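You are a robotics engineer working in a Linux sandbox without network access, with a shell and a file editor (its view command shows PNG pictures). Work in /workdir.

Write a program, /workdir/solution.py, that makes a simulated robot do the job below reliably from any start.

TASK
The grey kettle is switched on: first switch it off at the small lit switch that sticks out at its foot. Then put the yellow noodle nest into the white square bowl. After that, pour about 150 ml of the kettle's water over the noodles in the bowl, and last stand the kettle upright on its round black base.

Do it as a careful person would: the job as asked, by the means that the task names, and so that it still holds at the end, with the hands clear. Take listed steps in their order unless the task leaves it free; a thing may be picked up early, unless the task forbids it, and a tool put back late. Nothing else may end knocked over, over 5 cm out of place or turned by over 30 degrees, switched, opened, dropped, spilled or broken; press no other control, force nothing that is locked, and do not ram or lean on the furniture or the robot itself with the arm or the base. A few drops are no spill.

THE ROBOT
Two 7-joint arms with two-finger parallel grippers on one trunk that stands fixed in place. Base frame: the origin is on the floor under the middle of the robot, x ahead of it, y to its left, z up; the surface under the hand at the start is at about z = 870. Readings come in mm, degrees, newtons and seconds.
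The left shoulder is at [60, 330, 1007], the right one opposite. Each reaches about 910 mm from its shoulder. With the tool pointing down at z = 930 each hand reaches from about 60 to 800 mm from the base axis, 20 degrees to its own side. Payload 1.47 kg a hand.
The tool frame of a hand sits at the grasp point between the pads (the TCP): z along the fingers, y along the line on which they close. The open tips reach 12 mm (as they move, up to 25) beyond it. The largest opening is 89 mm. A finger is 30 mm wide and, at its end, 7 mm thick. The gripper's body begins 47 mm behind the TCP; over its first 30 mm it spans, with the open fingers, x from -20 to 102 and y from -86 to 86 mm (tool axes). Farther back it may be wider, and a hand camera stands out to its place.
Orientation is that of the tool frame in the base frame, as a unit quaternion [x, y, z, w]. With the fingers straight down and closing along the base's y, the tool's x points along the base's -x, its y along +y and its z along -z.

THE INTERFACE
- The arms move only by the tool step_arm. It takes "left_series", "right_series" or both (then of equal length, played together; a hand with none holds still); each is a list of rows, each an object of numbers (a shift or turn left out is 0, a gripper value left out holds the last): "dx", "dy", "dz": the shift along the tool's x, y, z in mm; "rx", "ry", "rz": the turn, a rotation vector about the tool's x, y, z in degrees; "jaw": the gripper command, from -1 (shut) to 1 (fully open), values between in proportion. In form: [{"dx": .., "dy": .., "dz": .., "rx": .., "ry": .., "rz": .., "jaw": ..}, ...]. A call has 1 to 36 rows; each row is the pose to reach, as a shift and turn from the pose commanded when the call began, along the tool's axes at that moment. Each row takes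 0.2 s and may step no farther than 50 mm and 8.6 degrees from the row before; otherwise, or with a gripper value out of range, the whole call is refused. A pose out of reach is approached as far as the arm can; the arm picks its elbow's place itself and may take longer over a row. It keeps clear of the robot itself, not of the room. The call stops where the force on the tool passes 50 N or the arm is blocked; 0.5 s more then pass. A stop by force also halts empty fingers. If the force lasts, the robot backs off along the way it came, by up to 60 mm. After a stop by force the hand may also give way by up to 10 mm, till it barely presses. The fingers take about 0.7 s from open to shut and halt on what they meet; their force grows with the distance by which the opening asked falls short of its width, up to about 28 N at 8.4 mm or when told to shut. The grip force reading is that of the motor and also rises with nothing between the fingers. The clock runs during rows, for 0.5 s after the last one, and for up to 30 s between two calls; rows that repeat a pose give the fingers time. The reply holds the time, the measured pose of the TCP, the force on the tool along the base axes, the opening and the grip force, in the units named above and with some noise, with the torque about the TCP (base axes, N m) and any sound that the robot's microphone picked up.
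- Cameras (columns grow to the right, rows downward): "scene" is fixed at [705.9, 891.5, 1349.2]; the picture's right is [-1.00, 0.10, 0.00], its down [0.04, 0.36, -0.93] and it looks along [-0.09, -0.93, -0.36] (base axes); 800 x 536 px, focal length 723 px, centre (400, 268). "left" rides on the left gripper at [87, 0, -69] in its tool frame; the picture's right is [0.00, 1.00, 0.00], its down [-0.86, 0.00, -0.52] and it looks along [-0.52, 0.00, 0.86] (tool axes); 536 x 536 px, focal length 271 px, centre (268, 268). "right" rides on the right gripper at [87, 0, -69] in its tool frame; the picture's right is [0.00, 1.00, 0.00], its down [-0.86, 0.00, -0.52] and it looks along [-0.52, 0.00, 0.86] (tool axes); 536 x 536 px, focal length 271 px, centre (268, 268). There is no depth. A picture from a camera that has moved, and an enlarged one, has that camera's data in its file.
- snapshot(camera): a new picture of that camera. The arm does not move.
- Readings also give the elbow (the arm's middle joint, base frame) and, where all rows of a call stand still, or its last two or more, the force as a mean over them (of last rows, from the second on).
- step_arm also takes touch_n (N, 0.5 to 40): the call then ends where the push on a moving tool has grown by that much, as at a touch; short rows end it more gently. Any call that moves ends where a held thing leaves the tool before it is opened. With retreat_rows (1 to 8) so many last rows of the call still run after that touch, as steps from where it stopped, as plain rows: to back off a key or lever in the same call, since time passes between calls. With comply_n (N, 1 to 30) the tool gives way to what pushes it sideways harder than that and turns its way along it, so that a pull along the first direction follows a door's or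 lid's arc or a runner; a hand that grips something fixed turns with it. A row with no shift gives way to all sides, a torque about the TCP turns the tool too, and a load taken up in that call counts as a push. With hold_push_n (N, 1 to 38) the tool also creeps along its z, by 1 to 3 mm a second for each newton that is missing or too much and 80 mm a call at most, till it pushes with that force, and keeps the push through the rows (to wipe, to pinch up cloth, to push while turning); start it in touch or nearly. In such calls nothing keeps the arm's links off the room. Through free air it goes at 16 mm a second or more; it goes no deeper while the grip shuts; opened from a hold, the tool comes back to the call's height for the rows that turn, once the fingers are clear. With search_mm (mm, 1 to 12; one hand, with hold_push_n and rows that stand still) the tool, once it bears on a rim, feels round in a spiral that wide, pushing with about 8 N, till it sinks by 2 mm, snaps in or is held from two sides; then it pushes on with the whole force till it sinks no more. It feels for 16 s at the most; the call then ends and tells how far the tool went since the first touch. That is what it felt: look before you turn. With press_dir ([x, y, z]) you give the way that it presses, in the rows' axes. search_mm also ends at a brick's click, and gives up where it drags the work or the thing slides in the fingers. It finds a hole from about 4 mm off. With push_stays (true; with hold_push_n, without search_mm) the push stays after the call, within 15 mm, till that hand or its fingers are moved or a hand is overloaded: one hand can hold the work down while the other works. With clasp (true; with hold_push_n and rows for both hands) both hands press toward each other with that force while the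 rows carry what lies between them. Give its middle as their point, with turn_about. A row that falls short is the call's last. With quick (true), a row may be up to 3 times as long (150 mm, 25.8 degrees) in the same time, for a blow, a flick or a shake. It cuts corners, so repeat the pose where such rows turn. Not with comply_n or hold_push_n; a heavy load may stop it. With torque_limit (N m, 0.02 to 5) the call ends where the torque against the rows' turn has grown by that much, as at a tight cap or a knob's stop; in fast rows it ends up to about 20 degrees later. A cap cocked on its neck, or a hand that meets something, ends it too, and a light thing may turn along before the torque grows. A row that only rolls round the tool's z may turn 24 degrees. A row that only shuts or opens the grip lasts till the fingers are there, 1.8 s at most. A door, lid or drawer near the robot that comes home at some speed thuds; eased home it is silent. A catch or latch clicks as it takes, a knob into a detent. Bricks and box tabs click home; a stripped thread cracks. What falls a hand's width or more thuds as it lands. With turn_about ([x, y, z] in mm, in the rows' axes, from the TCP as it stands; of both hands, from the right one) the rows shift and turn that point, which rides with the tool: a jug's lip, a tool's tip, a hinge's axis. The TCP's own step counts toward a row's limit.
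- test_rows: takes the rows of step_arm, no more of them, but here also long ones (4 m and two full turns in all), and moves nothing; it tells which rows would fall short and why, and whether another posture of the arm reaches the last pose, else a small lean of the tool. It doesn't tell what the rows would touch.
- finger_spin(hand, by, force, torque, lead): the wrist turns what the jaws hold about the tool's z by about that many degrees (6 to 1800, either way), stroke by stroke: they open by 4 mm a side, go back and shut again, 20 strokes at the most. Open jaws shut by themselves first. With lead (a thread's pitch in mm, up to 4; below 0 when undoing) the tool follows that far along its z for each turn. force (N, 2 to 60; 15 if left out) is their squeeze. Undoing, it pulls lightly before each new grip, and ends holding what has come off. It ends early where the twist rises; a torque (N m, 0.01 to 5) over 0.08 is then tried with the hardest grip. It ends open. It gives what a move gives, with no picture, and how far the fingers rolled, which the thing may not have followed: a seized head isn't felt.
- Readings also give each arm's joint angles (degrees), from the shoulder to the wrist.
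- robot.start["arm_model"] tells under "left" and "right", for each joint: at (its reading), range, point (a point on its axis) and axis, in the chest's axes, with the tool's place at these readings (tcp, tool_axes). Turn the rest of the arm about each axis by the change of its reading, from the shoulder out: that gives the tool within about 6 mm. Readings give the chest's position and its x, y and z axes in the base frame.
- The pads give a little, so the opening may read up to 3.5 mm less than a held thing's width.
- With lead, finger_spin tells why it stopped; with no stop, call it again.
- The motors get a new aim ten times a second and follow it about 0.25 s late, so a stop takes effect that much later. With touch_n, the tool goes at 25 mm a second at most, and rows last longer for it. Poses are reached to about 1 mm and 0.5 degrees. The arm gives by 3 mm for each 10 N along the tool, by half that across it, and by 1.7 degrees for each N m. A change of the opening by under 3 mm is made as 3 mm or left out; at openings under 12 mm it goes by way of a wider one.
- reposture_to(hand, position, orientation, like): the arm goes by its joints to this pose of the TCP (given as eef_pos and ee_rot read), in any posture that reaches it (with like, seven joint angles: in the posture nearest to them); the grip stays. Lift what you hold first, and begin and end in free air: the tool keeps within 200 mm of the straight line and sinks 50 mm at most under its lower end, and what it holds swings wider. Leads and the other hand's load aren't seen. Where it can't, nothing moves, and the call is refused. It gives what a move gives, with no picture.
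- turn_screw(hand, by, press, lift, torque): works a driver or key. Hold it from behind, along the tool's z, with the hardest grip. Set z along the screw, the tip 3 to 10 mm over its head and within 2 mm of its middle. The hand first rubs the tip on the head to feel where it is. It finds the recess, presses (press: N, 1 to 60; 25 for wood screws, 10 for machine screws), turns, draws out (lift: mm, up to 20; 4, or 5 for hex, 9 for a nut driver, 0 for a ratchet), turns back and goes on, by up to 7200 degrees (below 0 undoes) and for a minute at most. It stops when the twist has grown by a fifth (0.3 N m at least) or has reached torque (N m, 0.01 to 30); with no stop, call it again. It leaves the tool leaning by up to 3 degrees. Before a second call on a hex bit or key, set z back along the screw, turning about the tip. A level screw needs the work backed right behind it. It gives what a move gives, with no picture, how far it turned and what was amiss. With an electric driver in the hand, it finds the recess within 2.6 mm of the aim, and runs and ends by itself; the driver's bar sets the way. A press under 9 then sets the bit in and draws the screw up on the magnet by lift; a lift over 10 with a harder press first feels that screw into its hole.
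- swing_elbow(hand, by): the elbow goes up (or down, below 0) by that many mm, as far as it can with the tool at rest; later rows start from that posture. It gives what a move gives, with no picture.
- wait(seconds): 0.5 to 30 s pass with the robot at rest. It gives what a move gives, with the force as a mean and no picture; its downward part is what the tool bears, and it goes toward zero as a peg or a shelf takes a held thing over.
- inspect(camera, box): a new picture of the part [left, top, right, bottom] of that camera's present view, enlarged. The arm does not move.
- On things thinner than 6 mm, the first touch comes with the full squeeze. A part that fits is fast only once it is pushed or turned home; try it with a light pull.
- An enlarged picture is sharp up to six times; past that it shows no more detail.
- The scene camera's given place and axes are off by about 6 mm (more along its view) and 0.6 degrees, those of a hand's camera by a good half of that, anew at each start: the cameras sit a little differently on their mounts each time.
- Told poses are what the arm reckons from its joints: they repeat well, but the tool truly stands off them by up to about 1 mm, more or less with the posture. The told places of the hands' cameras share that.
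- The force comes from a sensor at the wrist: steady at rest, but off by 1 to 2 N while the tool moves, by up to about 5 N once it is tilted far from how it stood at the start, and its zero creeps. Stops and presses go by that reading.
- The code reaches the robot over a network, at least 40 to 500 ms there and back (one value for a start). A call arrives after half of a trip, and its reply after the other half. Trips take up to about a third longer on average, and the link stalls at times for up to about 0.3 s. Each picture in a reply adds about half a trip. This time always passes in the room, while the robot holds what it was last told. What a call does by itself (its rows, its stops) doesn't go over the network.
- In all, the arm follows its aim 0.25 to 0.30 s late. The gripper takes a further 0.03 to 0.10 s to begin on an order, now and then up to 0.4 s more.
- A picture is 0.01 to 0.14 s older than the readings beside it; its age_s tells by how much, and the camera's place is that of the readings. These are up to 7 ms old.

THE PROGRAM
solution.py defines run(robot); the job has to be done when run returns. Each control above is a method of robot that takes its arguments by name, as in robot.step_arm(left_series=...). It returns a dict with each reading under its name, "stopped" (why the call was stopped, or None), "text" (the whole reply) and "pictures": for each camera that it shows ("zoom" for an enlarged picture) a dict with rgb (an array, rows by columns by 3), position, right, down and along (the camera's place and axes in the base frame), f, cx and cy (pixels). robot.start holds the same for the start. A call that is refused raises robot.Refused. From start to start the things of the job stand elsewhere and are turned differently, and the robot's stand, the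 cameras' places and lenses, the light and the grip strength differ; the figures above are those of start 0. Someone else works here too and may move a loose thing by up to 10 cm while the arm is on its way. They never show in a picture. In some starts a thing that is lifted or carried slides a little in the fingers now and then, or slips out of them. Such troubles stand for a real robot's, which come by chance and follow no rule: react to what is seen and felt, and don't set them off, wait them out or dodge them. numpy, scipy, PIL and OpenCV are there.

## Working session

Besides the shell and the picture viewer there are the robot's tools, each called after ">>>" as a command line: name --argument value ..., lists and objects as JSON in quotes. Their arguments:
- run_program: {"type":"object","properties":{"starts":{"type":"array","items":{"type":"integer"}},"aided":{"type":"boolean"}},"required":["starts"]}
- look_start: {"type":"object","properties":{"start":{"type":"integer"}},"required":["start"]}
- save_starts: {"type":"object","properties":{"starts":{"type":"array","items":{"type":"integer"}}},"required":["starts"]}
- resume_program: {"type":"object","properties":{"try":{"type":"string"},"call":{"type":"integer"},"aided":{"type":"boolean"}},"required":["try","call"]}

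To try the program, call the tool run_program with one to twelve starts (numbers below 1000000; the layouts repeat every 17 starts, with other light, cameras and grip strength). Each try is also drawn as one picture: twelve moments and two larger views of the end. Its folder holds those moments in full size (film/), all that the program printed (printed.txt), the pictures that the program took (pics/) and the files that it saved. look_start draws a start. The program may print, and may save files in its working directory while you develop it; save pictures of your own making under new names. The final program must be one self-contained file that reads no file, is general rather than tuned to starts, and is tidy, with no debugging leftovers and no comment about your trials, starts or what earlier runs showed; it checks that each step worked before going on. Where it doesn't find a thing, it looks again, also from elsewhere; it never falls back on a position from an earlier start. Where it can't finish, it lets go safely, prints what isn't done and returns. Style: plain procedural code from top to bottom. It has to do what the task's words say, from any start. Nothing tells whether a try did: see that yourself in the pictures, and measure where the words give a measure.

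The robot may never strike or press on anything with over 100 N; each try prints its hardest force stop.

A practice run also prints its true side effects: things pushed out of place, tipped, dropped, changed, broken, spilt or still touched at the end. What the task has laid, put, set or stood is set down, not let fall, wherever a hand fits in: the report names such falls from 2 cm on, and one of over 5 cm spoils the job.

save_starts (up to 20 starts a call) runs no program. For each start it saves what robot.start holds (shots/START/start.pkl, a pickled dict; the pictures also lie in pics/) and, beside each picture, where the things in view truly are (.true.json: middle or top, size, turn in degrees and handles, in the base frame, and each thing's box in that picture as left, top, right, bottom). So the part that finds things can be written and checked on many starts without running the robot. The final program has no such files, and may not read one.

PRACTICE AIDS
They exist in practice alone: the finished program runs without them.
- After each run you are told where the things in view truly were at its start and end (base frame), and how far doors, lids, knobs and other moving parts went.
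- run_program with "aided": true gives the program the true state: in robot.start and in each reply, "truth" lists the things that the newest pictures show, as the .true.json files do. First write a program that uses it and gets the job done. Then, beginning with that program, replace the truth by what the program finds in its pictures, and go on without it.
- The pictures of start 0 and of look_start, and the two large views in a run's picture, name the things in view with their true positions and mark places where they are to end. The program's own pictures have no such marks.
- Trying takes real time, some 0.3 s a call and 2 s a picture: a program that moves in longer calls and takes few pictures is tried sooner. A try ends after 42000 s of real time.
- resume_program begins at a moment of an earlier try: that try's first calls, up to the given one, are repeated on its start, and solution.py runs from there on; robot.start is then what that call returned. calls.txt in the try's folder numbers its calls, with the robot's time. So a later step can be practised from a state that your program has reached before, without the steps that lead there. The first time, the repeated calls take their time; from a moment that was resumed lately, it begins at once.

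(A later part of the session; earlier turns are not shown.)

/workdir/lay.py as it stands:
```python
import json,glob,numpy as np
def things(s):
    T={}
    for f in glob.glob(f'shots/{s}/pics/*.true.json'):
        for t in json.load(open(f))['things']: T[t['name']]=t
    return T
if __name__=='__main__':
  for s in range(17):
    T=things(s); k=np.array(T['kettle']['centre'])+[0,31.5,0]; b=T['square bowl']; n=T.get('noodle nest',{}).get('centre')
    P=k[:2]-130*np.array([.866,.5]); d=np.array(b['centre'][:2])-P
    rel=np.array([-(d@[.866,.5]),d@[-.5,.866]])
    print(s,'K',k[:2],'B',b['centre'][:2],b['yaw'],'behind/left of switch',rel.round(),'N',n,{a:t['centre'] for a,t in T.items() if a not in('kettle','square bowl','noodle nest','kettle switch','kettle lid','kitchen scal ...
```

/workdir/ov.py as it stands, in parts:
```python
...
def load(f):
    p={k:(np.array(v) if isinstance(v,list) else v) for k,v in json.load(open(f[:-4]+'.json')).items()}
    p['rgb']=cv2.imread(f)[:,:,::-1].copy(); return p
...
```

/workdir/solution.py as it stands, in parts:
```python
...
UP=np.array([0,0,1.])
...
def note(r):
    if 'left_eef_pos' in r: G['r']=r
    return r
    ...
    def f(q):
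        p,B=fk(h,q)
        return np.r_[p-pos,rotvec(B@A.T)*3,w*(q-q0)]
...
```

```bash
cd /workdir
cat > p2_shapes.py <<'E'


# ---------------------------------------------------------------- shapes
# A thing's frame has its origin under its middle; the kettle's x points to its handle.

RIM = TABLE + 69
BOWL_HALF, BOWL_CORNER = 58.0, 25.0
NEST_WIDTH, NEST_HEIGHT = 64.0, 28.0
SEAT = TABLE + 16                      # the kettle's foot on its base
BASE_RADIUS, BASE_TOP = 89.5, TABLE + 23
LIP = np.array([-79.0, 0.0, 194.0])
SWITCH_HEADING = -60.0
PADDLE_END, PADDLE_HALF = 125.0, 13.0
LAMP = toward(SWITCH_HEADING) * 105 + UP * 18
HANDLE_GRIP = np.array([124.0, -2.0, 128.0]), turn([0, -3, 0]) @ tool_axes(90, 40)


def placed(pose, points):
    return pose[0] + np.asarray(points, float) @ pose[1].T


def circle(radius, z, count=24):
    angles = np.linspace(0, 2 * np.pi, count, endpoint=False)
    return np.c_[radius * np.cos(angles), radius * np.sin(angles), np.full(count, z)]


def body_radius(z):
    return np.interp(z, [18, 195], [78, 60])


def block(xs, ys, zs):
    return np.stack(np.meshgrid(*(np.linspace(*span, 5) for span in (xs, ys, zs))), -1).reshape(-1, 3)


def kettle_hull():
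    rings = [circle(body_radius(z), z) for z in np.linspace(0, 195, 14)]
    return np.vstack(rings + [block((-79, -62), (-10, 10), (170, 195)), block((110, 140), (-12, 12), (25, 190))])


def finger_hull(gap):
    finger = np.vstack([block((-15, 15), (0, 9), (-25, 26 - gap / 8)), block((-12, 12), (5, 18), (-40, -25)),
                        block((-12, 12), (15, 44), (-75, -50))]) + [0, gap / 2, 0]
    return np.vstack([finger, finger * [1, -1, 1]])


def hand_hull(gap):
    return np.vstack([finger_hull(gap), block((-28, 35), (-50, 50), (-150, -47)), block((-57, -30), (-20, 20), (-122, -87)),
                      block((72, 110), (-18, 18), (-97, -65)), block((-40, 40), (-40, 40), (-250, -150))])


def off_upright(beside, above):
    """Least distance to an upright solid, from the points' distances beside and above it."""
    return float(np.hypot(np.maximum(beside, 0), np.maximum(above, 0)).min())


def off_bowl(points, bowl):
    local = np.abs(placed(inverse(bowl), points)[:, :2]) - (BOWL_HALF - BOWL_CORNER)
    return off_upright(np.linalg.norm(np.maximum(local, 0), axis=1) - BOWL_CORNER, points[:, 2] - RIM)


def off_base(points, base):
    return off_upright(np.linalg.norm((points - base[0])[:, :2], axis=1) - BASE_RADIUS, points[:, 2] - BASE_TOP)


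def off_kettle(points, kettle):
    local = placed(inverse(kettle), points)
    return min(off_upright(np.hypot(local[:, 0], local[:, 1]) - body_radius(local[:, 2]), local[:, 2] - 230),
               off_upright(np.hypot(local[:, 0] - np.clip(local[:, 0], 0, 127), local[:, 1]) - 12, local[:, 2] - 190))


def tilt_of(pose):
    return float(np.degrees(np.arccos(np.clip(pose[1][2, 2], -1, 1))))
E
cat > p4_task.py <<'E'


# ---------------------------------------------------------------- the switch

HOOK_GAP = 44


def hook_pose(kettle, swing, pitch):
    """The hand on its side, the tip of its lower finger under the end of the switch's paddle."""
    heading = heading_of(kettle[1][:, 0]) + SWITCH_HEADING + 180
    corner = placed(kettle, toward(SWITCH_HEADING) * PADDLE_END) - toward(heading + 90) * PADDLE_HALF * swing / 40
    axes = tool_axes(heading + swing, pitch, -90)
    tip = at_height(corner + toward(heading + swing) * 9, TABLE + 10)
    return tip - axes @ [0, -HOOK_GAP / 2, 21], axes


def backed(pose, mm):
    return pose[0] - pose[1][:, 2] * mm, pose[1]


def plan_hook():
    """The swing and pitch that keep the hand clear of the bowl."""
    def room(way):
        pose = hook_pose(state["kettle"], *way)
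        hull = np.vstack([placed(backed(pose, mm), hand_hull(HOOK_GAP)) for mm in (0, 20)])
        return min(off_bowl(hull, state["bowl"]), 25)
    return max([(swing, pitch) for pitch in (40, 48) for swing in (0, 20, 40, 50)], key=room)


def flip_switch(hand):
    way = plan_hook()
    wide = shifted(backed(hook_pose(state["kettle"], *way), 110), UP * 30)
    if not swing_to(hand, wide):
        raise Failed("the switch is out of reach")
    set_gap(hand, HOOK_GAP)
    if not stands_still("kettle", hand) or not stands_still("bowl", "left"):
        return
    move(hand, backed(hook_pose(state["kettle"], *way), 50))
    if not stands_still("kettle", hand):
        return
    hook = hook_pose(state["kettle"], *way)
    move(hand, shifted(hook, -toward(heading_of(hook[1][:, 2])) * 14 + UP * 3), mm=10)
    feel(hand, hook, 4, 5)
    under = hand_pose(hand)
    for lift in range(10, 26, 3):
        if feel(hand, shifted(under, UP * lift), 3, 5) or "click" in state["readings"]["text"]:
            break
    move(hand, backed(hand_pose(hand), 10), backed(hand_pose(hand), 60), wide, mm=15)


def switch_off():
    for _ in range(6):
        overlook("right", "kettle")
        if not lamp_is_lit("right"):
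            return
        flip_switch("right")
    raise Failed("the kettle's lamp stays lit")


# ---------------------------------------------------------------- the nest

def over(point, z, heading, lean):
    return at_height(point, z), tool_axes(heading, 90 - lean)


def wrapped(angle):
    return (angle + 180) % 360 - 180


def plan_drop(hand, lean):
    """A heading that puts the fingers into two corners of the bowl, or None."""
    bowl = state["bowl"]
    outward = heading_of(bowl[0] - shoulder(hand))
    corners = heading_of(bowl[1][:, 0]) + 45 + 90 * np.arange(4)
    for heading in sorted(corners, key=lambda heading: abs(wrapped(heading - outward)))[:3]:
        high, low = (over(bowl[0], z, heading, lean) for z in (RIM + 95, TABLE + 36))
        joints = posture(hand, high)
        if (joints is not None and predict(hand, joints, [low]) is not None
                and off_kettle(placed(low, hand_hull(70)), state["kettle"]) > 15):
            return heading
    return None


def plan_pick(tried):
    """The hand, heading and lean with which the nest can be both taken and set into the bowl."""
    nest = state["nest"][0]
    for lean in (0, 8, 16, 24):
        for hand in ("left", "right"):
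            if plan_drop(hand, lean) is None:
                continue
            outward = heading_of(nest - shoulder(hand))
            for heading in sorted(outward + np.array([0, 30, -30, 60, -60, 90, -90]),
                                  key=lambda heading: crowding(nest, heading) + sum(
                                      abs(wrapped(2 * (heading - old))) < 50 for old in tried)):
                high, low = (over(nest, z, heading, lean) for z in (TABLE + 140, TABLE + 28))
                joints = posture(hand, high)
                if joints is not None and predict(hand, joints, [low]) is not None:
                    return hand, heading, lean
    raise Failed("no hand reaches both the nest and the bowl")


def pick_nest(hand, heading, lean):
    """Tells whether the nest is in the hand."""
    park("right" if hand == "left" else "left")
    if not swing_to(hand, over(state["nest"][0], TABLE + 140, heading, lean)):
        raise Failed("the nest is out of reach")
    set_gap(hand, 82)
    for height in (140, 70):
        move(hand, over(state["nest"][0], TABLE + height, heading, lean))
        if not stands_still("nest", hand):
            return False
    move(hand, over(state["nest"][0], TABLE + 58, heading, lean), mm=10)
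    blocked = feel(hand, over(state["nest"][0], TABLE + 28, heading, lean), 5, 5)
    held = False
    for gap in () if blocked else range(59, 20, -6):
        held = set_gap(hand, gap) > gap + 1.5
        if held:
            break
    width = reading(hand, "finger_gap")
    if not held:
        set_gap(hand, 82)
    return (follow(hand, glide(hand_pose(hand), [over(hand_pose(hand)[0], RIM + 95, heading, lean)], 12, 5))
            and held and reading(hand, "finger_gap") > width - 2.5)


def put_nest(hand, lean):
    """Set the nest down in the bowl, unless it slips out on the way."""
    for _ in range(4):
        heading = plan_drop(hand, lean)
        if heading is None:
            raise Failed("the bowl is out of reach")
        if not carry(hand, over(state["bowl"][0], RIM + 95, heading, lean)):
            return
        if not stands_still("bowl", hand):
            continue
        if not follow(hand, glide(hand_pose(hand), [over(state["bowl"][0], RIM + 42, heading, lean)], 12, 5)):
            return
        if not stands_still("bowl", hand):
            continue
        follow(hand, glide(hand_pose(hand), [over(state["bowl"][0], RIM + 30, heading, lean)], 6, 5))
        feel(hand, over(state["bowl"][0], TABLE + 35, heading, lean), 4, 3)
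        set_gap(hand, reading(hand, "finger_gap") + 6)
        move(hand, shifted(hand_pose(hand), UP * 50), over(hand_pose(hand)[0], RIM + 95, heading, lean), mm=12)
        return
    raise Failed("the bowl does not stay in its place")


def carry(hand, goal):
    """Take a light thing to the goal, high over the counter; tells whether it is still in the hand."""
    width = reading(hand, "finger_gap")
    if predict(hand, reading(hand, "joint angles"), [goal]) is not None:
        arrived = follow(hand, glide(hand_pose(hand), [goal], 18, 5))
    else:
        arrived = swing_to(hand, goal)
    return arrived and reading(hand, "finger_gap") > width - 2.5


def nest_is_in_bowl():
    return apart(state["nest"][0], state["bowl"][0]) < 30


def nest_into_bowl():
    tried = []
    for _ in range(8):
        hand, heading, lean = plan_pick(tried)
        if pick_nest(hand, heading, lean):
            put_nest(hand, lean)
        elif hand_pose(hand)[0][2] > RIM + 90:
            tried.append(heading)
        set_gap(hand, 82)
        find("bowl", hand)
        find("nest", hand)
        if nest_is_in_bowl():
            return
    raise Failed("the nest could not be brought into the bowl")


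# ---------------------------------------------------------------- the kettle

AMOUNT = 150.0     # ml
DRY_TILT = 50.0    # no water runs yet; the kettle is weighed here


def hand_for(kettle):
    return compose(kettle, inverse(state["held"]))


def move_kettle(*goals, mm=10, degrees=2):
    """Take the held kettle through these poses; the arm's sag is taken out at the end."""
    move("right", *(hand_for(goal) for goal in goals), mm=mm, degrees=degrees)
    settle("right", hand_for(goals[-1]))


def watch():
    """Put the left hand's camera where it sees both the bowl and the base, out of the kettle's way."""
    middle = (state["bowl"][0] + state["base"][0]) / 2
    for heading in (110, 125, 140):
        if swing_to("left", camera_pose(at_height(middle + toward(heading) * 330, TABLE + 330),
                                        at_height(middle, TABLE + 150), 180)):
            return
    raise Failed("the left hand cannot watch the kettle")


def take_kettle():
    hand = "right"
    for _ in range(4):
        overlook(hand, "kettle")
        state["base"] = at_height(state["kettle"][0], TABLE), np.eye(3)
        watch()
        find("base", "left")
        if not swing_to(hand, compose(state["kettle"], shifted(HANDLE_GRIP, [10, -150, 50]))):
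            raise Failed("the kettle's handle is out of reach")
        set_gap(hand, 46)
        if not stands_still("kettle", hand):
            continue
        move(hand, compose(state["kettle"], shifted(HANDLE_GRIP, [0, -70, 0])))
        if not stands_still("kettle", hand):
            continue
        grip = compose(state["kettle"], HANDLE_GRIP)
        move(hand, compose(state["kettle"], shifted(HANDLE_GRIP, [0, -45, 0])), mm=10)
        feel(hand, grip, 5, 8)
        if np.linalg.norm(hand_pose(hand)[0] - grip[0]) < 6 and 17 < set_gap(hand, 0) < 32:
            state["held"] = compose(inverse(hand_pose(hand)), state["kettle"])
            move_kettle(shifted(state["kettle"], UP * 45), mm=4)
            if weigh(hand, 1) < 5:
                raise Failed("the kettle did not come up with the hand")
            return
        leave_handle()
    raise Failed("the kettle's handle could not be gripped")


def leave_handle():
    set_gap("right", 46)
    state.pop("held", None)
    here = hand_pose("right")
    back = -toward(heading_of(here[1][:, 2]))
    move("right", shifted(here, back * 70), shifted(here, back * 150 + UP * 50), mm=12)


def pouring_pose(heading, tilt):
    """The kettle with its lip over the bowl, as low as it can be at this tilt."""
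    axes = turn(UP * heading) @ turn([0, -tilt, 0])
    margin = 15 + max(0, 60 - tilt) / 2
    for z in np.arange(RIM + 15, RIM + 300):
        pose = at_height(state["bowl"][0] + toward(heading) * 15, z) - axes @ LIP, axes
        hull = placed(pose, kettle_hull())
        if min(off_bowl(hull, state["bowl"]), off_base(hull, state["base"]), hull[:, 2].min() - TABLE - 15) > margin:
            return pose


def plan_pour():
    """A heading of the handle at which the arm can do the whole tilt."""
    for offset in (0, -10, 10, -20, 20, -30):
        heading = heading_of(state["bowl"][0] - shoulder("right")) - 110 + offset
        path = [hand_for(pouring_pose(heading, tilt)) for tilt in range(0, 91, 15)]
        if predict("right", reading("right", "joint angles"), path) is not None:
            return heading
    raise Failed("the arm cannot tilt the kettle over the bowl")


def tilt_kettle(heading, begin, end, degrees=2):
    count = int(abs(end - begin) / 5) + 2
    move_kettle(*(pouring_pose(heading, tilt) for tilt in np.linspace(begin, end, count)[1:]), degrees=degrees)


def kettle_now():
    return compose(hand_pose("right"), state["held"])


def bring_over_bowl():
    """Tilt the kettle over the bowl, short of pouring; gives the heading of its handle."""
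    for _ in range(5):
        heading = plan_pour()
        upright = pouring_pose(heading, 0)
        move_kettle(shifted(kettle_now(), UP * max(0, RIM + 25 - kettle_now()[0][2])), upright)
        check_grip()
        if not stands_still("bowl", "left"):
            continue
        tilt_kettle(heading, 0, DRY_TILT)
        check_grip()
        bowl = state["bowl"]
        if stands_still("bowl", "left"):
            move_kettle(pouring_pose(heading, DRY_TILT))
            return heading
        bowl, state["bowl"] = state["bowl"], bowl
        move_kettle(*(shifted(pouring_pose(heading, tilt), UP * 60) for tilt in (DRY_TILT, DRY_TILT / 2, 0)))
        state["bowl"] = bowl
    raise Failed("the bowl does not stay in its place")


def pour():
    heading = bring_over_bowl()
    full = weigh("right", 4)
    poured, tilt = 0.0, DRY_TILT
    for _ in range(4):
        tilt = run_water(heading, tilt, AMOUNT - poured)
        poured = (full - weigh("right", 4)) * 1000 / 9.81
        print("DEV poured", poured, tilt)
        if poured > AMOUNT - 15:
            break
    tilt_kettle(heading, DRY_TILT, 0)
    if poured < AMOUNT - 30:
        raise Failed(f"only {poured:.0f} ml came out")


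def run_water(heading, reached, wanted):
    """Tilt on from the tilt reached before till about the wanted ml have left; gives the new tilt reached."""
    tilt = max(DRY_TILT, reached - 6)
    if tilt > DRY_TILT:
        tilt_kettle(heading, DRY_TILT, tilt)
    before, gone = weigh("right", 2), 0.0
    while gone < wanted - 12 and tilt < 95:
        step = 2 if gone < 20 and wanted > 100 else 1 if wanted - gone > 40 or tilt < reached else 0.5
        follow("right", [hand_for(pouring_pose(heading, tilt + step))] * 3)
        tilt += step
        gone = (before - weigh("right", 1.5)) * 1000 / 9.81
        print("DEV", tilt, round(tilt_of(kettle_now()), 1), round(gone))
    tilt_kettle(heading, tilt, DRY_TILT, degrees=3)
    return tilt


def return_kettle():
    heading = heading_of(state["kettle"][1][:, 0])
    for _ in range(4):
        find("base", "left")
        seat = at_height(state["base"][0], SEAT), turn(UP * heading)
        move_kettle(shifted(seat, UP * max(35, kettle_now()[0][2] - SEAT - 40)), shifted(seat, UP * 35))
        check_grip()
        if not stands_still("base", "left"):
            continue
        seat = at_height(state["base"][0], SEAT), turn(UP * heading)
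        move_kettle(shifted(seat, UP * 14), mm=5)
        feel("right", hand_for(shifted(seat, -UP * 8)), 2, 9)
        leave_handle()
        find("kettle", "right")
        return
    raise Failed("the base does not stay in its place")


# ---------------------------------------------------------------- the job

def run(robot):
    state.update(robot=robot, readings=robot.start, model=robot.start["arm_model"],
                 chest=np.array(robot.start["chest position"]))
    steps = [("find the things", survey), ("switch the kettle off", switch_off),
             ("put the nest into the bowl", nest_into_bowl), ("lift the kettle", take_kettle),
             ("pour the water", pour), ("stand the kettle on its base", return_kettle)]
    for number, (_, step) in enumerate(steps):
        try:
            step()
        except (Failed, robot.Refused) as trouble:
            print(f"Stopped: {trouble}. Not done: {', '.join(name for name, _ in steps[number:])}.")
            break
    park("left")
    park("right")
E
cat > dev_truth.py <<'E'


# ================================================================ DEV: perception from the truth
def project(picture, points):
    line = np.asarray(points, float) - picture["position"]
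    depth = line @ picture["along"]
    return np.stack([picture["cx"] + picture["f"] * (line @ picture["right"]) / depth,
                     picture["cy"] + picture["f"] * (line @ picture["down"]) / depth], -1)


def view(camera, points=None):
    if points is None:
        return call("snapshot", camera=camera)["pictures"][camera]
    p, R = hand_pose(camera)
    cam = dict(position=p + R @ HAND_CAMERA, right=R[:, 1], down=R @ [-0.856, 0, -0.517], along=R @ [-0.517, 0, 0.856], f=271.2, cx=268, cy=268)
    px = project(cam, points)
    lo, hi = np.clip(px.min(0) - 15, 0, 500), np.clip(px.max(0) + 15, 36, 536)
    return call("inspect", camera=camera, box=[int(v) for v in (*lo, *hi)])["pictures"]["zoom"]


def hull_of(thing):
    return {"kettle": kettle_hull() * [1, 1, 1.2], "bowl": block((-70, 70), (-70, 70), (0, 70)),
            "nest": block((-70, 70), (-70, 70), (0, 30)), "base": circle(100, 10)}[thing]


def survey():
    for thing in ("kettle", "bowl", "nest"):
        state[thing] = true_pose(thing)


def find(thing, hand):
    view(hand, placed(state[thing], hull_of(thing)))
    view(hand)
    state[thing] = true_pose(thing)


def stands_still(thing, hand):
    old = state[thing]
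    find(thing, hand)
    return apart(old[0], state[thing][0]) < 12


def overlook(hand, thing):
    K = state[thing][0]
    d = toward(heading_of(state["kettle"][1][:, 0]) + 105)
    if not swing_to(hand, camera_pose(at_height(K - d * 290, TABLE + 320), at_height(K - d * 60, TABLE + 40), 0)):
        raise Failed("cannot overlook")
    find(thing, hand)


def lamp_is_lit(hand):
    view(hand, placed(state["kettle"], LAMP + block((-25, 25), (-25, 25), (-10, 10))))
    return DEV["T"]["kettle switch"]["now"] > 7


def crowding(nest, heading):
    return 0


def check_grip():
    view("left", placed(kettle_now(), hull_of("kettle")))
    view("right")
    state["held"] = compose(inverse(hand_pose("right")), true_pose("kettle"))
E
cat > dev_log.py <<'E'


# ================================================================ DEV: logging
import pickle, sys, time
np.set_printoptions(precision=1, suppress=True, linewidth=200)
DEV = dict(T={}, log=[], n=0, last={})


def true_pose(thing):
    T = DEV["T"]
    if thing == "kettle":
        k, s = T["kettle"], T["kettle switch"]
        A = [[31.5, 0, 98], [125.3, 0, 113], [36.5, -63.2, 22]]
        B = [k["centre"], k["handles"][0], s["pivot"]]
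        if "kettle lid" in T:
            A += [[60, 0, 195]]; B += [T["kettle lid"]["pivot"]]
        A, B = np.array(A), np.array(B, float)
        R = Rotation.align_vectors(np.r_[B - B.mean(0), [np.array(s["axis"]) * 80]], np.r_[A - A.mean(0), [[69.3, 40, 0]]])[0].as_matrix()
        if k["tilt"] == 0 and k["foot_top_z"][0] < SEAT + 2:
            return at_height(np.array(k["centre"]) - 31.5 * toward(k["yaw"]), SEAT), turn(UP * k["yaw"])
        return B.mean(0) - R @ A.mean(0) - [1.0, 0.7, 1.7], R
    t = T[{"bowl": "square bowl", "nest": "noodle nest", "base": next((n for n in T if "base" in n), "kettle")}[thing]]
    c = np.array(t["centre"]) - (31.5 * toward(t["yaw"]) if t["name"] == "kettle" else 0)
    return at_height(c, TABLE), turn(UP * t["yaw"])


def dev_note(reply):
    for t in reply.get("truth", []):
        DEV["T"][t["name"]] = t
        key = np.r_[t["centre"], t.get("now", 0), t.get("tilt", 0)]
        old = DEV["last"].get(t["name"])
        held = "held" in state and t["name"].startswith("kettle") and "base" not in t["name"]
        if old is None or np.abs(key - old).max() > 1.5 and not (held and t["name"] != "kettle lid") and not (held and abs(key[3] - old[3]) < 1.5):
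            print("      ~", t["name"], key, t.get("yaw", ""))
            DEV["last"][t["name"]] = key


plain_call = call


def call(name, **a):
    who = [f.f_code.co_name for f in (sys._getframe(k) for k in range(1, 5))]
    try:
        r = plain_call(name, **a)
    except state["robot"].Refused as e:
        print("REFUSED", name, e); raise
    DEV["n"] += 1
    if name in ("snapshot", "inspect"):
        print(f"{DEV['n']:3d} {name} {a['camera']} {who[1:3]}")
        dev_note(r)
        DEV["log"].append(dict(camera=a["camera"], who=who, T=dict(DEV["T"]), seen=[t["name"] for t in r.get("truth", [])], held=state.get("held"),
                               belief={k: state.get(k) for k in ("kettle", "bowl", "nest", "base")},
                               readings={k: v for k, v in state["readings"].items() if k.startswith(("left_", "right_"))}))
        return r
    h = a.get("hand") or ("left" if "left_series" in a else "right")
    p, R = hand_pose(h)
    notes = [l for l in r["text"].split("\n") if not l.startswith(("left_", "right_", "time_s", "chest", "right joints", "left joints"))]
    extra = ""
    if "held" in state and h == "right" and "kettle" in DEV["T"]:
        for t in r.get("truth", []): DEV["T"][t["name"]] = t
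        d = compose(inverse(kettle_now()), true_pose("kettle"))
        extra = f" slip={d[0]}{turn_of(d[1])}"
    print(f"{DEV['n']:3d} {r['time_s']:5.1f} {who[0]}<{who[1]}<{who[2]} {h[0]} p={p} F={np.array(r.get(h + '_mean force', r[h + '_contact_force']))} gap={r[h + '_finger_gap']}/{r[h + '_grasp_force']:.0f}"
          f" q={np.round(r[h + '_joint angles']).astype(int).tolist()}{extra}", r["stopped"] or "", *notes)
    dev_note(r)
    return r


plain_run = run


def run(robot):
    state["robot"] = robot
    dev_note(robot.start)
    t0 = time.process_time()
    try:
        plain_run(robot)
    finally:
        print("cpu", round(time.process_time() - t0, 1))
        pickle.dump(dict(log=DEV["log"], start={k: v for k, v in robot.start.items() if k != "pictures"}), open("log.pkl", "wb"))
E
cat p1_motion.py p2_shapes.py p4_task.py dev_truth.py dev_log.py > solution.py; python3 -c "import solution"
```

```text
(no output)
```

```bash
cd /workdir; cat > mock.py <<'E'
import sys,pickle,io,contextlib,numpy as np,time,traceback
import solution as S
from solution import *
from lay import things
class Mock:
    class Refused(Exception): pass
    def __init__(s,n,shift=None):
        s.st=pickle.load(open(f'shots/{n}/start.pkl','rb')); s.T=things(n); s.t=0
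        for k,v in (shift or {}).items(): s.T[k]['centre']=list(np.array(s.T[k]['centre'])+v)
        state.clear(); state.update(model=s.st['arm_model'],chest=np.array(s.st['chest position']))
        s.q={h:np.array(s.st[h+'_joint angles']) for h in SIDE}; s.gap={h:88.8 for h in SIDE}; s.hold=None; s.bad=[]; s.water=0; s.T.pop('kettle lid',None)
        s.K=(at_height(np.array(s.T['kettle']['centre'])+[0,31.5,0],SEAT),turn(UP*-90))
        s.start=dict(s.st,truth=list(s.T.values()))
    def reply(s,**k):
        r=dict(stopped=None,text='',time_s=s.t,truth=list(s.T.values()),**k)
        for h in SIDE:
            p,R=forward(h,s.q[h])[0]
            F=[0,0,-13+s.water/102] if s.hold and s.hold[0]=='kettle' else [0,0,0]
            r.update({h+'_eef_pos':p,h+'_ee_rot':Rotation.from_matrix(R).as_quat(),h+'_joint angles':s.q[h].copy(),h+'_finger_gap':round(s.gap[h],1),h+'_grasp_force':0,h+'_contact_force':F,h+'_mean force':F})
        return r
    def snapshot(s,camera): return s.reply(pictures={camera:None})
    def inspect(s,camera,box): return s.reply(pictures={'zoom':None})
    def wait(s,seconds): s.t+=seconds; return s.reply()
    def reposture_to(s,hand,position,orientation,like): s.q[hand]=np.array(like); s.t+=3; s.after(hand); return s.reply()
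    def after(s,h):
        P=forward(h,s.q[h])[0]
        if s.hold and s.hold[1]==h:
            O=compose(P,s.hold[2])
            if s.hold[0]=='nest': s.T['noodle nest']['centre']=O[0]
            else: s.K=O; s.water=max(s.water,(tilt_of(O)-73)*18)
    def step_arm(s,left_series=None,right_series=None,**k):
        h='left' if left_series else 'right'; P=forward(h,s.q[h])[0]; last=np.zeros(6)
        for r in left_series or right_series:
            v=np.array([r[k] for k in('dx','dy','dz','rx','ry','rz')])
            assert np.linalg.norm(v[:3]-last[:3])<50 and np.linalg.norm(turn_of(turn(last[3:]).T@turn(v[3:])))<8.6,(v,last); last=v
            g=compose(P,(v[:3],turn(v[3:]))); q=predict(h,s.q[h],[g]); s.t+=.2
            if q is None: s.bad.append((S.DEV['n'],h,g[0].round())); q=posture(h,g); assert q is not None,('unreachable',g[0])
            s.q[h]=q; s.after(h)
            if 'jaw' in r:
                gap=(r['jaw']+1)*44.5
                if np.linalg.norm(g[0]-s.T['noodle nest']['centre'])<30 and gap<63: gap=63; s.hold=('nest',h,compose(inverse(g),(np.array(s.T['noodle nest']['centre']),np.eye(3))))
                elif gap<5: gap=23; s.hold=('kettle',h,compose(inverse(g),s.K))
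                elif s.hold and s.hold[1]==h: s.hold=None
                s.gap[h]=gap
            if h=='right' and g[0][2]<930 and g[0][0]>700: s.T['kettle switch']['now']=0
        s.t+=.5
        return s.reply()
tp=S.true_pose
for n in map(int,sys.argv[1:]):
    m=Mock(n); S.DEV.update(T={},log=[],n=0,last={}); S.true_pose=lambda t:m.K if t=='kettle' else (at_height(m.st0,TABLE),np.eye(3)) if t=='base' else tp(t); m.st0=m.K[0]
    o=io.StringIO()
    try:
        with contextlib.redirect_stdout(o): S.run(m)
    except Exception: print(traceback.format_exc()[-700:])
    L=o.getvalue().split('\n'); open(f'pics/mock{n}.txt','w').write(o.getvalue())
    print(n,'t',round(m.t),'calls',S.DEV['n'],m.bad[:3],[l for l in L if l.startswith(('Stopped','cpu','DEV poured'))],flush=True)
E
python3 mock.py $(seq 0 16) 2>&1 | cut -c1-300
```

```text
File "/workdir/solution.py", line 164, in follow
    if call("step_arm", **{f"{hand}_series": rows}, **options)["stopped"]:
       ~~~~^^^^^^^^^^^^^^^^^^^^^^^^^^^^^^^^^^^^^^^^^^^^^^^^^^^
  File "/workdir/solution.py", line 774, in call
    r = plain_call(name, **a)
  File "/workdir/solution.py", line 141, in call
    reply = getattr(state["robot"], name)(**arguments)
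  File "/workdir/mock.py", line 37, in step_arm
    if q is None: s.bad.append((S.DEV['n'],h,g[0].round())); q=posture(h,g); assert q is not None,('unreachable',g[0])
                                                                                    ^^^^^^^^^^^^^
AssertionError: ('unreachable', array([ 907.9, -176.5, 1078.7]))

0 t 76 calls 73 [(73, 'right', array([ 908., -177., 1079.]))] ['cpu 4.9']
File "/workdir/solution.py", line 164, in follow
    if call("step_arm", **{f"{hand}_series": rows}, **options)["stopped"]:
       ~~~~^^^^^^^^^^^^^^^^^^^^^^^^^^^^^^^^^^^^^^^^^^^^^^^^^^^
  File "/workdir/solution.py", line 774, in call
    r = plain_call(name, **a)
  File "/workdir/solution.py", line 141, in call
    reply = getattr(state["robot"], name)(**arguments)
  File "/workdir/mock.py", line 37, in step_arm
    if q is None: s.bad.append((S.DEV['n'],h,g[0].round())); q=posture(h,g); assert q is not None,('unreachable',g[0])
                                                                                    ^^^^^^^^^^^^^
AssertionError: ('unreachable', array([ 907.9, -176.5, 1080. ]))

1 t 78 calls 73 [(73, 'right', array([ 908., -177., 1080.]))] ['cpu 2.1']
2 t 190 calls 152 [] ['DEV poured 143.86056683298517 81.0', 'cpu 5.2']
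3 t 187 calls 152 [(10, 'right', array([ 705., -192.,  977.]))] ['DEV poured 143.9143384789378 81.0', 'cpu 4.9']
4 t 186 calls 150 [] ['DEV poured 143.91550808015975 81.0', 'cpu 4.6']
5 t 192 calls 152 [] ['DEV poured 143.85586166041267 81.0', 'cpu 8.4']
6 t 186 calls 150 [] ['DEV poured 143.8940320074475 81.0', 'cpu 4.7']
7 t 191 calls 152 [] ['DEV poured 143.86984354064603 81.0', 'cpu 4.8']
8 t 194 calls 152 [] ['DEV poured 143.88217624317016 81.0', 'cpu 4.7']
9 t 190 calls 152 [] ['DEV poured 143.88819161727994 81.0', 'cpu 4.2']
10 t 184 calls 150 [] ['DEV poured 143.87954146400978 81.0', 'cpu 4.8']
11 t 189 calls 152 [] ['DEV poured 143.89711361526471 81.0', 'cpu 4.8']
12 t 189 calls 150 [] ['DEV poured 143.8564882446912 81.0', 'cpu 5.3']
13 t 184 calls 150 [] ['DEV poured 143.8648383145023 81.0', 'cpu 4.3']
14 t 182 calls 150 [] ['DEV poured 143.8569286344076 81.0', 'cpu 4.9']
15 t 192 calls 152 [] ['DEV poured 143.88823321106938 81.0', 'cpu 4.9']
16 t 187 calls 150 [] ['DEV poured 143.91245356877639 81.0', 'cpu 5.0']
```

```bash
cd /workdir; sed -n 60,76p pics/mock0.txt | cut -c1-220; grep -n "^ *[0-9]* *[0-9.]* .*" pics/mock3.txt | sed -n 1,14p | cut -c1-200; cat runs/006_start0/printed.txt | cut -c1-220 | tail -14
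```

```text
      ~ noodle nest [602. -63. 891.   0.   0.] 33.0
 48  49.9 call<follow<set_gap l p=[602. -63. 905.] F=[0 0 0] gap=69.0/0 q=[25, 37, 15, 78, -10, 58, 1]  
 49  52.6 call<follow<move l p=[ 602.  -63. 1034.] F=[0 0 0] gap=69.0/0 q=[27, 36, 16, 59, -9, 78, 0]  
 50  53.9 call<follow<set_gap l p=[ 602.  -63. 1034.] F=[0 0 0] gap=82.0/0 q=[27, 36, 16, 59, -9, 78, 0]  
 51 inspect left ['view', 'find']
 52 snapshot left ['view', 'find']
 53 inspect left ['view', 'find']
 54 snapshot left ['view', 'find']
 55  56.9 call<swing_to<overlook r p=[ 664.8 -118.2 1085. ] F=[0 0 0] gap=44.0/0 q=[27, 8, -2, 128, 20, -28, -14]  
 56 inspect right ['view', 'find']
 57 snapshot right ['view', 'find']
 58  59.9 call<swing_to<watch l p=[ 680.7  149.1 1184.1] F=[0 0 0] gap=82.0/0 q=[3, 28, 6, 51, 23, 86, 120]  
 59 inspect left ['view', 'find']
 60 snapshot left ['view', 'find']
 61  62.9 call<swing_to<take_kettle r p=[ 758.  -186.5 1064. ] F=[0 0 0] gap=44.0/0 q=[22, 19, -11, 99, -31, 16, 38]  
 62  64.2 call<follow<set_gap r p=[ 758.  -186.5 1064. ] F=[0 0 0] gap=46.0/0 q=[22, 19, -11, 99, -31, 16, 38]  
 63 inspect right ['view', 'find']
1:      ~ kettle switch [ 764. -157.  899.   14.    0.] 
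2:      ~ noodle nest [376.  50. 884.   0.   0.] -86.0
3:      ~ square bowl [460. -82. 904.   0.   0.] 170.0
4:      ~ kettle [ 860. -134.  984.    0.    0.] -90.0
5:      ~ kitchen scale tare button [484.  55. 889.  -0.   0.] 
6:      ~ kitchen scale [570. 110. 879.   0.   0.] -90.0
7:      ~ dish cloth [ 332. -344.  885.    0.    0.] 
8:  1   3.0 call<swing_to<overlook r p=[ 614.8 -168.2 1085. ] F=[0 0 0] gap=88.8/0 q=[18, -3, 1, 142, 6, -29, -4]  
9:  2 inspect right ['view', 'find']
10:  3 snapshot right ['view', 'find']
11:  4 inspect right ['view', 'lamp_is_lit']
12:  5   6.0 call<swing_to<flip_switch r p=[ 684.9 -203.6 1011.1] F=[0 0 0] gap=88.8/0 q=[4, 9, 8, 116, 63, 14, -165]  
13:  6   7.3 call<follow<set_gap r p=[ 684.9 -203.6 1011.1] F=[0 0 0] gap=44.0/0 q=[4, 9, 8, 116, 63, 14, -165]  
14:  7 inspect right ['view', 'find']
           t=48.1 p=[ 911.  -177.8 1019.7] yaw=18.5 pit=40.7 ry=0.033 F=[0.23, -0.74, -10.82] T=[-0.98, -0.14, 0.08] gap=24.0 gf=27.5 q=[6, 59, 8, 42, 4, 30, -16]
   K  {'kettle switch': [[807.0, -117.0, 906.0], [[802.0, -120.0, 909.0]], 14.0], 'kettle': [[904.0, -88.0, 987.0], -88.0, 2, [[909.0, -181.0, 1004.0]]]}
   NOTE heard: click
           t=49.7 p=[ 911.  -177.9 1022.8] yaw=18.5 pit=40.7 ry=0.033 F=[0.12, -1.02, -11.06] T=[-0.97, -0.17, 0.09] gap=24.0 gf=28.0 q=[6, 59, 8, 42, 4, 31, -16]
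   K  {'kettle switch': [[804.0, -120.0, 919.0], [[800.0, -123.0, 923.0]], 0.0], 'kettle': [[902.0, -88.0, 989.0], -87.0, 3, [[908.0, -181.0, 1007.0]]]}
           t=51.2 p=[ 911.4 -178.3 1026.6] yaw=18.2 pit=40.8 ry=0.037 F=[0.22, -0.98, -11.92] T=[-1.09, -0.22, 0.11] gap=24.0 gf=27.4 q=[6, 60, 8, 40, 3, 32, -16]
   K  {'kettle switch': [[798.0, -128.0, 926.0], [[794.0, -131.0, 930.0]], -0.0], 'kettle': [[897.0, -90.0, 992.0], -84.0, 6, [[909.0, -182.0, 1012.0]]]}
           t=53.0 p=[ 910.5 -179.4 1037.8] yaw=19.6 pit=40.4 ry=0.005 F=[-0.15, -0.76, -12.3] T=[-1.18, -0.23, 0.11] gap=26.8 gf=28.1 q=[6, 59, 9, 39, 4, 34, -16]
   K  {'kettle switch': [[794.0, -136.0, 937.0], [[791.0, -139.0, 941.0]], -0.0], 'kettle': [[894.0, -93.0, 999.0], -82.0, 8, [[908.0, -184.0, 1022.0]]]}
           t=54.6 p=[ 910.7 -179.9 1059.4] yaw=19.8 pit=40.6 ry=-0.000 F=[-0.04, -0.74, -12.24] T=[-1.13, -0.24, 0.13] gap=26.8 gf=27.4 q=[6, 62, 8, 30, 4, 40, -15]
   K  {'kettle switch': [[794.0, -137.0, 959.0], [[790.0, -140.0, 963.0]], -0.0], 'kettle': [[893.0, -93.0, 1020.0], -82.0, 8, [[908.0, -184.0, 1043.0]]]}
           t=65.3 p=[ 910.8 -179.1 1056.9] yaw=20.0 pit=40.7 ry=-0.002 F=[-0.07, -0.97, -12.49] T=[-1.13, -0.25, 0.12] gap=26.8 gf=28.2 q=[6, 62, 8, 30, 4, 40, -15]
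   K  {'kettle switch': [[793.0, -137.0, 956.0], [[790.0, -140.0, 961.0]], -0.0], 'kettle': [[893.0, -93.0, 1018.0], -82.0, 9, [[908.0, -184.0, 1041.0]]]}
[{'name': 'kettle switch', 'centre': [793.0, -137.0, 956.0], 'handles': [[790.0, -140.0, 961.0]], 'moves': 'turns', 'axis': [0.61, -0.79, 0.02], 'pivot': [824.0, -113.0, 951.0], 'now': -0.0, 'shut_open': [0.0, 14.0]}, {'
```

```bash
cd /workdir; cat > t.py <<'E'
from solution import *
import pickle
st=pickle.load(open('shots/0/start.pkl','rb')); state.update(model=st['arm_model'],chest=np.array(st['chest position']))
for Ky in (-52.5,-102,48):
  K=(np.array([910,Ky,SEAT]),turn(UP*-90))
  q=posture('right',compose(K,shifted(HANDLE_GRIP,[10,-150,50])))
  for dz in (0,15,25,35,45,60):
    out=[]
    for dx in (20,10,0,-10,-20):
        r=predict('right',q,[compose(K,shifted(HANDLE_GRIP,[0,-70,0])),compose(shifted(K,[dx,0,dz]),HANDLE_GRIP)])
        out.append(None if r is None else int(r[3]))
    print(Ky,dz,out)
E
python3 t.py
```

```text
-52.5 0 [None, 32, 44, 52, 57]
-52.5 15 [None, 22, 41, 50, 56]
-52.5 25 [None, None, 39, 48, 55]
-52.5 35 [None, None, 36, 46, 53]
-52.5 45 [None, None, 33, 44, 52]
-52.5 60 [None, None, 22, 40, 49]
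-102 0 [31, 44, 51, 58, 63]
-102 15 [22, 41, 50, 56, 61]
-102 25 [None, 39, 48, 55, 60]
-102 35 [None, 36, 46, 53, 59]
-102 45 [None, 32, 44, 52, 58]
-102 60 [None, 22, 40, 49, 55]
48 0 [None, None, None, None, 31]
48 15 [None, None, None, None, 22]
48 25 [None, None, None, None, None]
48 35 [None, None, None, None, None]
48 45 [None, None, None, None, None]
48 60 [None, None, None, None, None]
```

```bash
cd /workdir; python3 - <<'E'
import re
s=open('p1_motion.py').read()
old=s[s.index('def posture('):s.index('# ---------------------------------------------------------------- moving')]
new='''def posture(hand, path):
    """Joint angles at the path's first pose, elbow up and wrist hardly twisted, from which the arm can follow it."""
    limits = np.array(state["model"][hand]["range"]) + np.outer([10, 10, 10, 8, 10, 10, 30], [1, -1])
    place, axes = path[0]
    swing = -SIDE[hand] * heading_of(place - axes[:, 2] * 200 - shoulder(hand))
    plain = np.array([swing, 15, 0, 105, 0, 45, 0], float)
    care = np.array([0.02, 0.001, 0.04, 0.001, 0.03, 0.001, 0.001])

    def error(joints):
        tool = forward(hand, joints)[0]
        return np.r_[tool[0] - place, 4 * turn_of(tool[1] @ axes.T), care * (joints - plain)]

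    found = []
    for spin in (0, -130, 130):
        first = np.clip(plain + spin * np.eye(7)[6], limits[:, 0] + 1, limits[:, 1] - 1)
        fit = least_squares(error, first, bounds=limits.T, xtol=1e-4, max_nfev=40)
        if np.linalg.norm(fit.fun[:6]) < 1 and predict(hand, fit.x, path) is not None:
            found.append((fit.cost, fit.x))
    return min(found, key=lambda item: item[0])[1] if found else None


'''
s=s.replace(old,new)
old=s[s.index('def swing_to('):s.index('    if joints is None:\n        return False\n    try:')]
new='''def swing_to(hand, pose, *then):
    """Go by the joints to a pose in free air, into a posture fit for the poses after it; tells whether it could."""
    joints = posture(hand, [pose, *then])
'''
s=s.replace(old,new)
s=s.replace("for _ in range(12):\n                tool","for _ in range(20):\n                tool").replace("1e-3 * np.eye(6)","3e-4 * np.eye(6)")
open('p1_motion.py','w').write(s)

s=open('p2_shapes.py').read()
s=s.replace("HANDLE_GRIP = np.array([124.0, -2.0, 128.0]), turn([0, -3, 0]) @ tool_axes(90, 40)\n","HANDLE, HANDLE_SLANT = np.array([124.0, -2.0, 128.0]), 3.0\n")
open('p2_shapes.py','w').write(s)

s=open('p4_task.py').read()
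s=s.replace('''    if not swing_to(hand, wide):
        raise Failed("the switch''','''    if not swing_to(hand, wide, hook_pose(state["kettle"], *way)):
        raise Failed("the switch''')
s=s.replace('''        joints = posture(hand, high)
        if (joints is not None and predict(hand, joints, [low]) is not None
                and off_kettle(placed(low, hand_hull(70)), state["kettle"]) > 15):''','''        if off_kettle(placed(low, hand_hull(70)), state["kettle"]) > 15 and posture(hand, [high, low]) is not None:''')
s=s.replace('''                high, low = (over(nest, z, heading, lean) for z in (TABLE + 140, TABLE + 28))
                joints = posture(hand, high)
                if joints is not None and predict(hand, joints, [low]) is not None:
''','''                if posture(hand, [over(nest, TABLE + height, heading, lean) for height in (140, 28)]) is not None:
''')
s=s.replace('''swing_to(hand, over(state["nest"][0], TABLE + 140, heading, lean)):''','''swing_to(hand, *(over(state["nest"][0], TABLE + height, heading, lean) for height in (140, 28))):''')
s=s.replace('''def take_kettle():
''','''def handle_pose(pitch, back=0.0, up=0.0):
    """The hand at the handle from the side, one finger inside its loop."""
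    return compose(state["kettle"], (HANDLE + [0, -back, up], turn([0, -HANDLE_SLANT, 0]) @ tool_axes(90, pitch)))


def face_handle(hand):
    """Swing in front of the handle; gives the steepest pitch at which the arm reaches it."""
    for pitch in (40, 33, 26):
        if swing_to(hand, handle_pose(pitch, 150, 50), handle_pose(pitch, 70), handle_pose(pitch, -3, 30)):
            return pitch
    raise Failed("the kettle's handle is out of reach")


def take_kettle():
''')
s=s.replace('''        if not swing_to(hand, compose(state["kettle"], shifted(HANDLE_GRIP, [10, -150, 50]))):
            raise Failed("the kettle's handle is out of reach")
''','''        pitch = face_handle(hand)
''')
s=s.replace('compose(state["kettle"], shifted(HANDLE_GRIP, [0, -70, 0]))','handle_pose(pitch, 70)').replace('compose(state["kettle"], shifted(HANDLE_GRIP, [0, -45, 0]))','handle_pose(pitch, 45)').replace('compose(state["kettle"], HANDLE_GRIP)','handle_pose(pitch)')
s=s.replace('''            move_kettle(shifted(state["kettle"], UP * 45), mm=4)''','''            move_kettle(shifted(state["kettle"], UP * 28), mm=4)''')
s=s.replace('''        move_kettle(shifted(kettle_now(), UP * max(0, RIM + 25 - kettle_now()[0][2])), upright)''','''        move_kettle(raised(kettle_now()), upright)''')
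s=s.replace('''def bring_over_bowl():''','''def raised(kettle):
    """The kettle higher than the bowl's rim, and a little nearer to the arm so that it reaches."""
    rise = max(0, RIM + 20 - kettle[0][2])
    return shifted(kettle, UP * rise - toward(heading_of(kettle[0] - shoulder("right"))) * rise * 0.4)


def bring_over_bowl():''')
s=s.replace('''        move_kettle(shifted(seat, UP * max(35, kettle_now()[0][2] - SEAT - 40)), shifted(seat, UP * 35))''','''        move_kettle(raised(shifted(seat, UP * 28)), shifted(seat, UP * 28))''')
s=s.replace('''for tilt in range(0, 91, 15)]
''','''for tilt in range(0, 91, 15)]
        path.insert(0, hand_for(raised(kettle_now())))
''')
open('p4_task.py','w').write(s)
E
cat > b.sh <<'E'
#!/bin/sh
# b.sh truth|dev|final
cd /workdir
case $1 in
 truth) cat p1_motion.py p2_shapes.py p4_task.py dev_truth.py dev_log.py $2 > solution.py;;
 dev) cat p1_motion.py p2_shapes.py p3_vision.py p4_task.py dev_log.py $2 > solution.py;;
 final) cat p1_motion.py p2_shapes.py p3_vision.py p4_task.py > solution.py;;
esac
python3 -c "import solution"
E
chmod +x b.sh; ./b.sh truth; python3 mock.py $(seq 0 16) 2>&1 | cut -c1-300
```

```text
0 t 185 calls 150 [] ['DEV poured 143.8644656888086 81.0', 'cpu 6.6']
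1 t 185 calls 150 [] ['DEV poured 143.88276376684027 81.0', 'cpu 4.5']
2 t 188 calls 152 [] ['DEV poured 143.87252048291492 81.0', 'cpu 5.0']
3 t 186 calls 152 [] ['DEV poured 143.9165437554021 81.0', 'cpu 4.4']
4 t 184 calls 150 [] ['DEV poured 143.9150950280353 81.0', 'cpu 4.6']
5 t 190 calls 152 [] ['DEV poured 143.86754839206196 81.0', 'cpu 9.3']
6 t 185 calls 150 [] ['DEV poured 143.89727215295565 81.0', 'cpu 5.6']
7 t 190 calls 152 [] ['DEV poured 143.87163828103186 81.0', 'cpu 5.6']
8 t 192 calls 152 [] ['DEV poured 143.88497991645633 81.0', 'cpu 5.7']
9 t 187 calls 152 [] ['DEV poured 143.88855458648203 81.0', 'cpu 5.2']
10 t 181 calls 150 [] ['DEV poured 143.88680549737708 81.0', 'cpu 6.1']
11 t 186 calls 152 [] ['DEV poured 143.89773478777855 81.0', 'cpu 5.1']
12 t 186 calls 150 [] ['DEV poured 143.86869041959855 81.0', 'cpu 5.2']
13 t 182 calls 150 [] ['DEV poured 143.87515829737063 81.0', 'cpu 5.5']
14 t 181 calls 150 [] ['DEV poured 143.8726298300801 81.0', 'cpu 5.2']
ll("step_arm", **{f"{hand}_series": rows}, **options)["stopped"]:
       ~~~~^^^^^^^^^^^^^^^^^^^^^^^^^^^^^^^^^^^^^^^^^^^^^^^^^^^
  File "/workdir/solution.py", line 790, in call
    r = plain_call(name, **a)
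  File "/workdir/solution.py", line 142, in call
    reply = getattr(state["robot"], name)(**arguments)
  File "/workdir/mock.py", line 37, in step_arm
    if q is None: s.bad.append((S.DEV['n'],h,g[0].round())); q=posture(h,g); assert q is not None,('unreachable',g[0])
                                                               ~~~~~~~^^^^^
  File "/workdir/solution.py", line 121, in posture
    place, axes = path[0]
    ^^^^^^^^^^^
ValueError: too many values to unpack (expected 2)

15 t 41 calls 42 [(42, 'left', array([ 519., -151., 1000.]))] ['cpu 1.2']
16 t 185 calls 150 [] ['DEV poured 143.91367879391038 81.0', 'cpu 5.0']
```

```bash
cd /workdir; python3 - <<'E'
s=open('p4_task.py').read()
s=s.replace('''        if not carry(hand, over(state["bowl"][0], RIM + 95, heading, lean)):''','''        if not carry(hand, *(over(state["bowl"][0], z, heading, lean) for z in (RIM + 95, TABLE + 33))):''')
s=s.replace('def carry(hand, goal):','def carry(hand, goal, *then):').replace('reading(hand, "joint angles"), [goal]) is not None','reading(hand, "joint angles"), [goal, *then]) is not None').replace('arrived = swing_to(hand, goal)','arrived = swing_to(hand, goal, *then)')
open('p4_task.py','w').write(s)
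E
sed -i 's/q=posture(h,g)/q=posture(h,[g])/' mock.py; ./b.sh truth; python3 mock.py 15; sed -n 20,50p pics/mock15.txt | cut -c1-170
```

```text
15 t 189 calls 152 [] ['DEV poured 143.89070394801203 81.0', 'cpu 4.6']
 14   9.9 call<follow<move r p=[745.7 -18.5 913.3] F=[0 0 0] gap=44.0/0 q=[16, 38, 12, 97, 16, -5, -114]  
      ~ kettle switch [764.  -7. 899.   0.   0.] 
 15  11.2 call<follow<feel r p=[757.8 -11.5 910.3] F=[0 0 0] gap=44.0/0 q=[18, 41, 10, 93, 16, -4, -114]  
 16  12.5 call<follow<feel r p=[757.8 -11.5 920.3] F=[0 0 0] gap=44.0/0 q=[18, 40, 10, 93, 16, -2, -113]  
 17  13.2 call<follow<feel r p=[757.8 -11.5 923.3] F=[0 0 0] gap=44.0/0 q=[18, 40, 10, 93, 16, -2, -113]  
 18  13.9 call<follow<feel r p=[757.8 -11.5 926.3] F=[0 0 0] gap=44.0/0 q=[18, 39, 9, 93, 16, -2, -113]  
 19  14.6 call<follow<feel r p=[757.8 -11.5 929.3] F=[0 0 0] gap=44.0/0 q=[18, 39, 9, 93, 16, -1, -113]  
 20  15.3 call<follow<feel r p=[757.8 -11.5 932.3] F=[0 0 0] gap=44.0/0 q=[18, 39, 9, 93, 16, -1, -113]  
 21  16.0 call<follow<feel r p=[757.8 -11.5 935.3] F=[0 0 0] gap=44.0/0 q=[19, 38, 9, 93, 16, -1, -113]  
 22  18.1 call<follow<move r p=[ 684.9  -53.6 1011. ] F=[0 0 0] gap=44.0/0 q=[11, 17, 15, 113, 19, 1, -115]  
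 23  21.1 call<swing_to<overlook r p=[ 614.8  -18.2 1085. ] F=[0 0 0] gap=44.0/0 q=[46, 12, -1, 120, 58, -33, -42]  
 24 inspect right ['view', 'find']
 25 snapshot right ['view', 'find']
 26 inspect right ['view', 'lamp_is_lit']
 27  24.1 call<swing_to<park r p=[ 400. -370. 1170.] F=[0 0 0] gap=44.0/0 q=[-8, -43, -2, 128, 5, 71, -15]  
 28  27.1 call<swing_to<pick_nest l p=[ 543.  104. 1010.] F=[0 0 0] gap=88.8/0 q=[25, 11, 0, 96, 0, 73, 0]  
 29  28.4 call<follow<set_gap l p=[ 543.  104. 1010.] F=[0 0 0] gap=82.0/0 q=[25, 11, 0, 96, 0, 73, 0]  
 30  29.1 call<follow<move l p=[ 543.  104. 1010.] F=[0 0 0] gap=82.0/0 q=[25, 11, 0, 96, 0, 73, 0]  
 31 inspect left ['view', 'find']
 32 snapshot left ['view', 'find']
 33  30.2 call<follow<move l p=[543. 104. 940.] F=[0 0 0] gap=82.0/0 q=[25, 13, 0, 105, 0, 62, 0]  
 34 inspect left ['view', 'find']
 35 snapshot left ['view', 'find']
 36  31.1 call<follow<move l p=[543. 104. 928.] F=[0 0 0] gap=82.0/0 q=[25, 14, 0, 106, 0, 60, 0]  
 37  33.0 call<follow<feel l p=[543. 104. 898.] F=[0 0 0] gap=82.0/0 q=[25, 16, 0, 108, 0, 56, 0]  
 38  34.3 call<follow<set_gap l p=[543. 104. 898.] F=[0 0 0] gap=63/0 q=[25, 16, 0, 108, 0, 56, 0]  
 39  37.2 call<follow<pick_nest l p=[ 543.  104. 1034.] F=[0 0 0] gap=63/0 q=[25, 11, 0, 93, 0, 77, 0]  
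      ~ noodle nest [ 543.  104. 1020.    0.    0.] 139.0
 40  40.2 call<swing_to<carry l p=[ 518.8 -150.8 1033.9] F=[0 0 0] gap=63/0 q=[46, 55, 0, 23, 0, 102, 13]  
      ~ noodle nest [ 518.8 -150.8 1019.8    0.     0. ] 139.0
 41 inspect left ['view', 'find']
```

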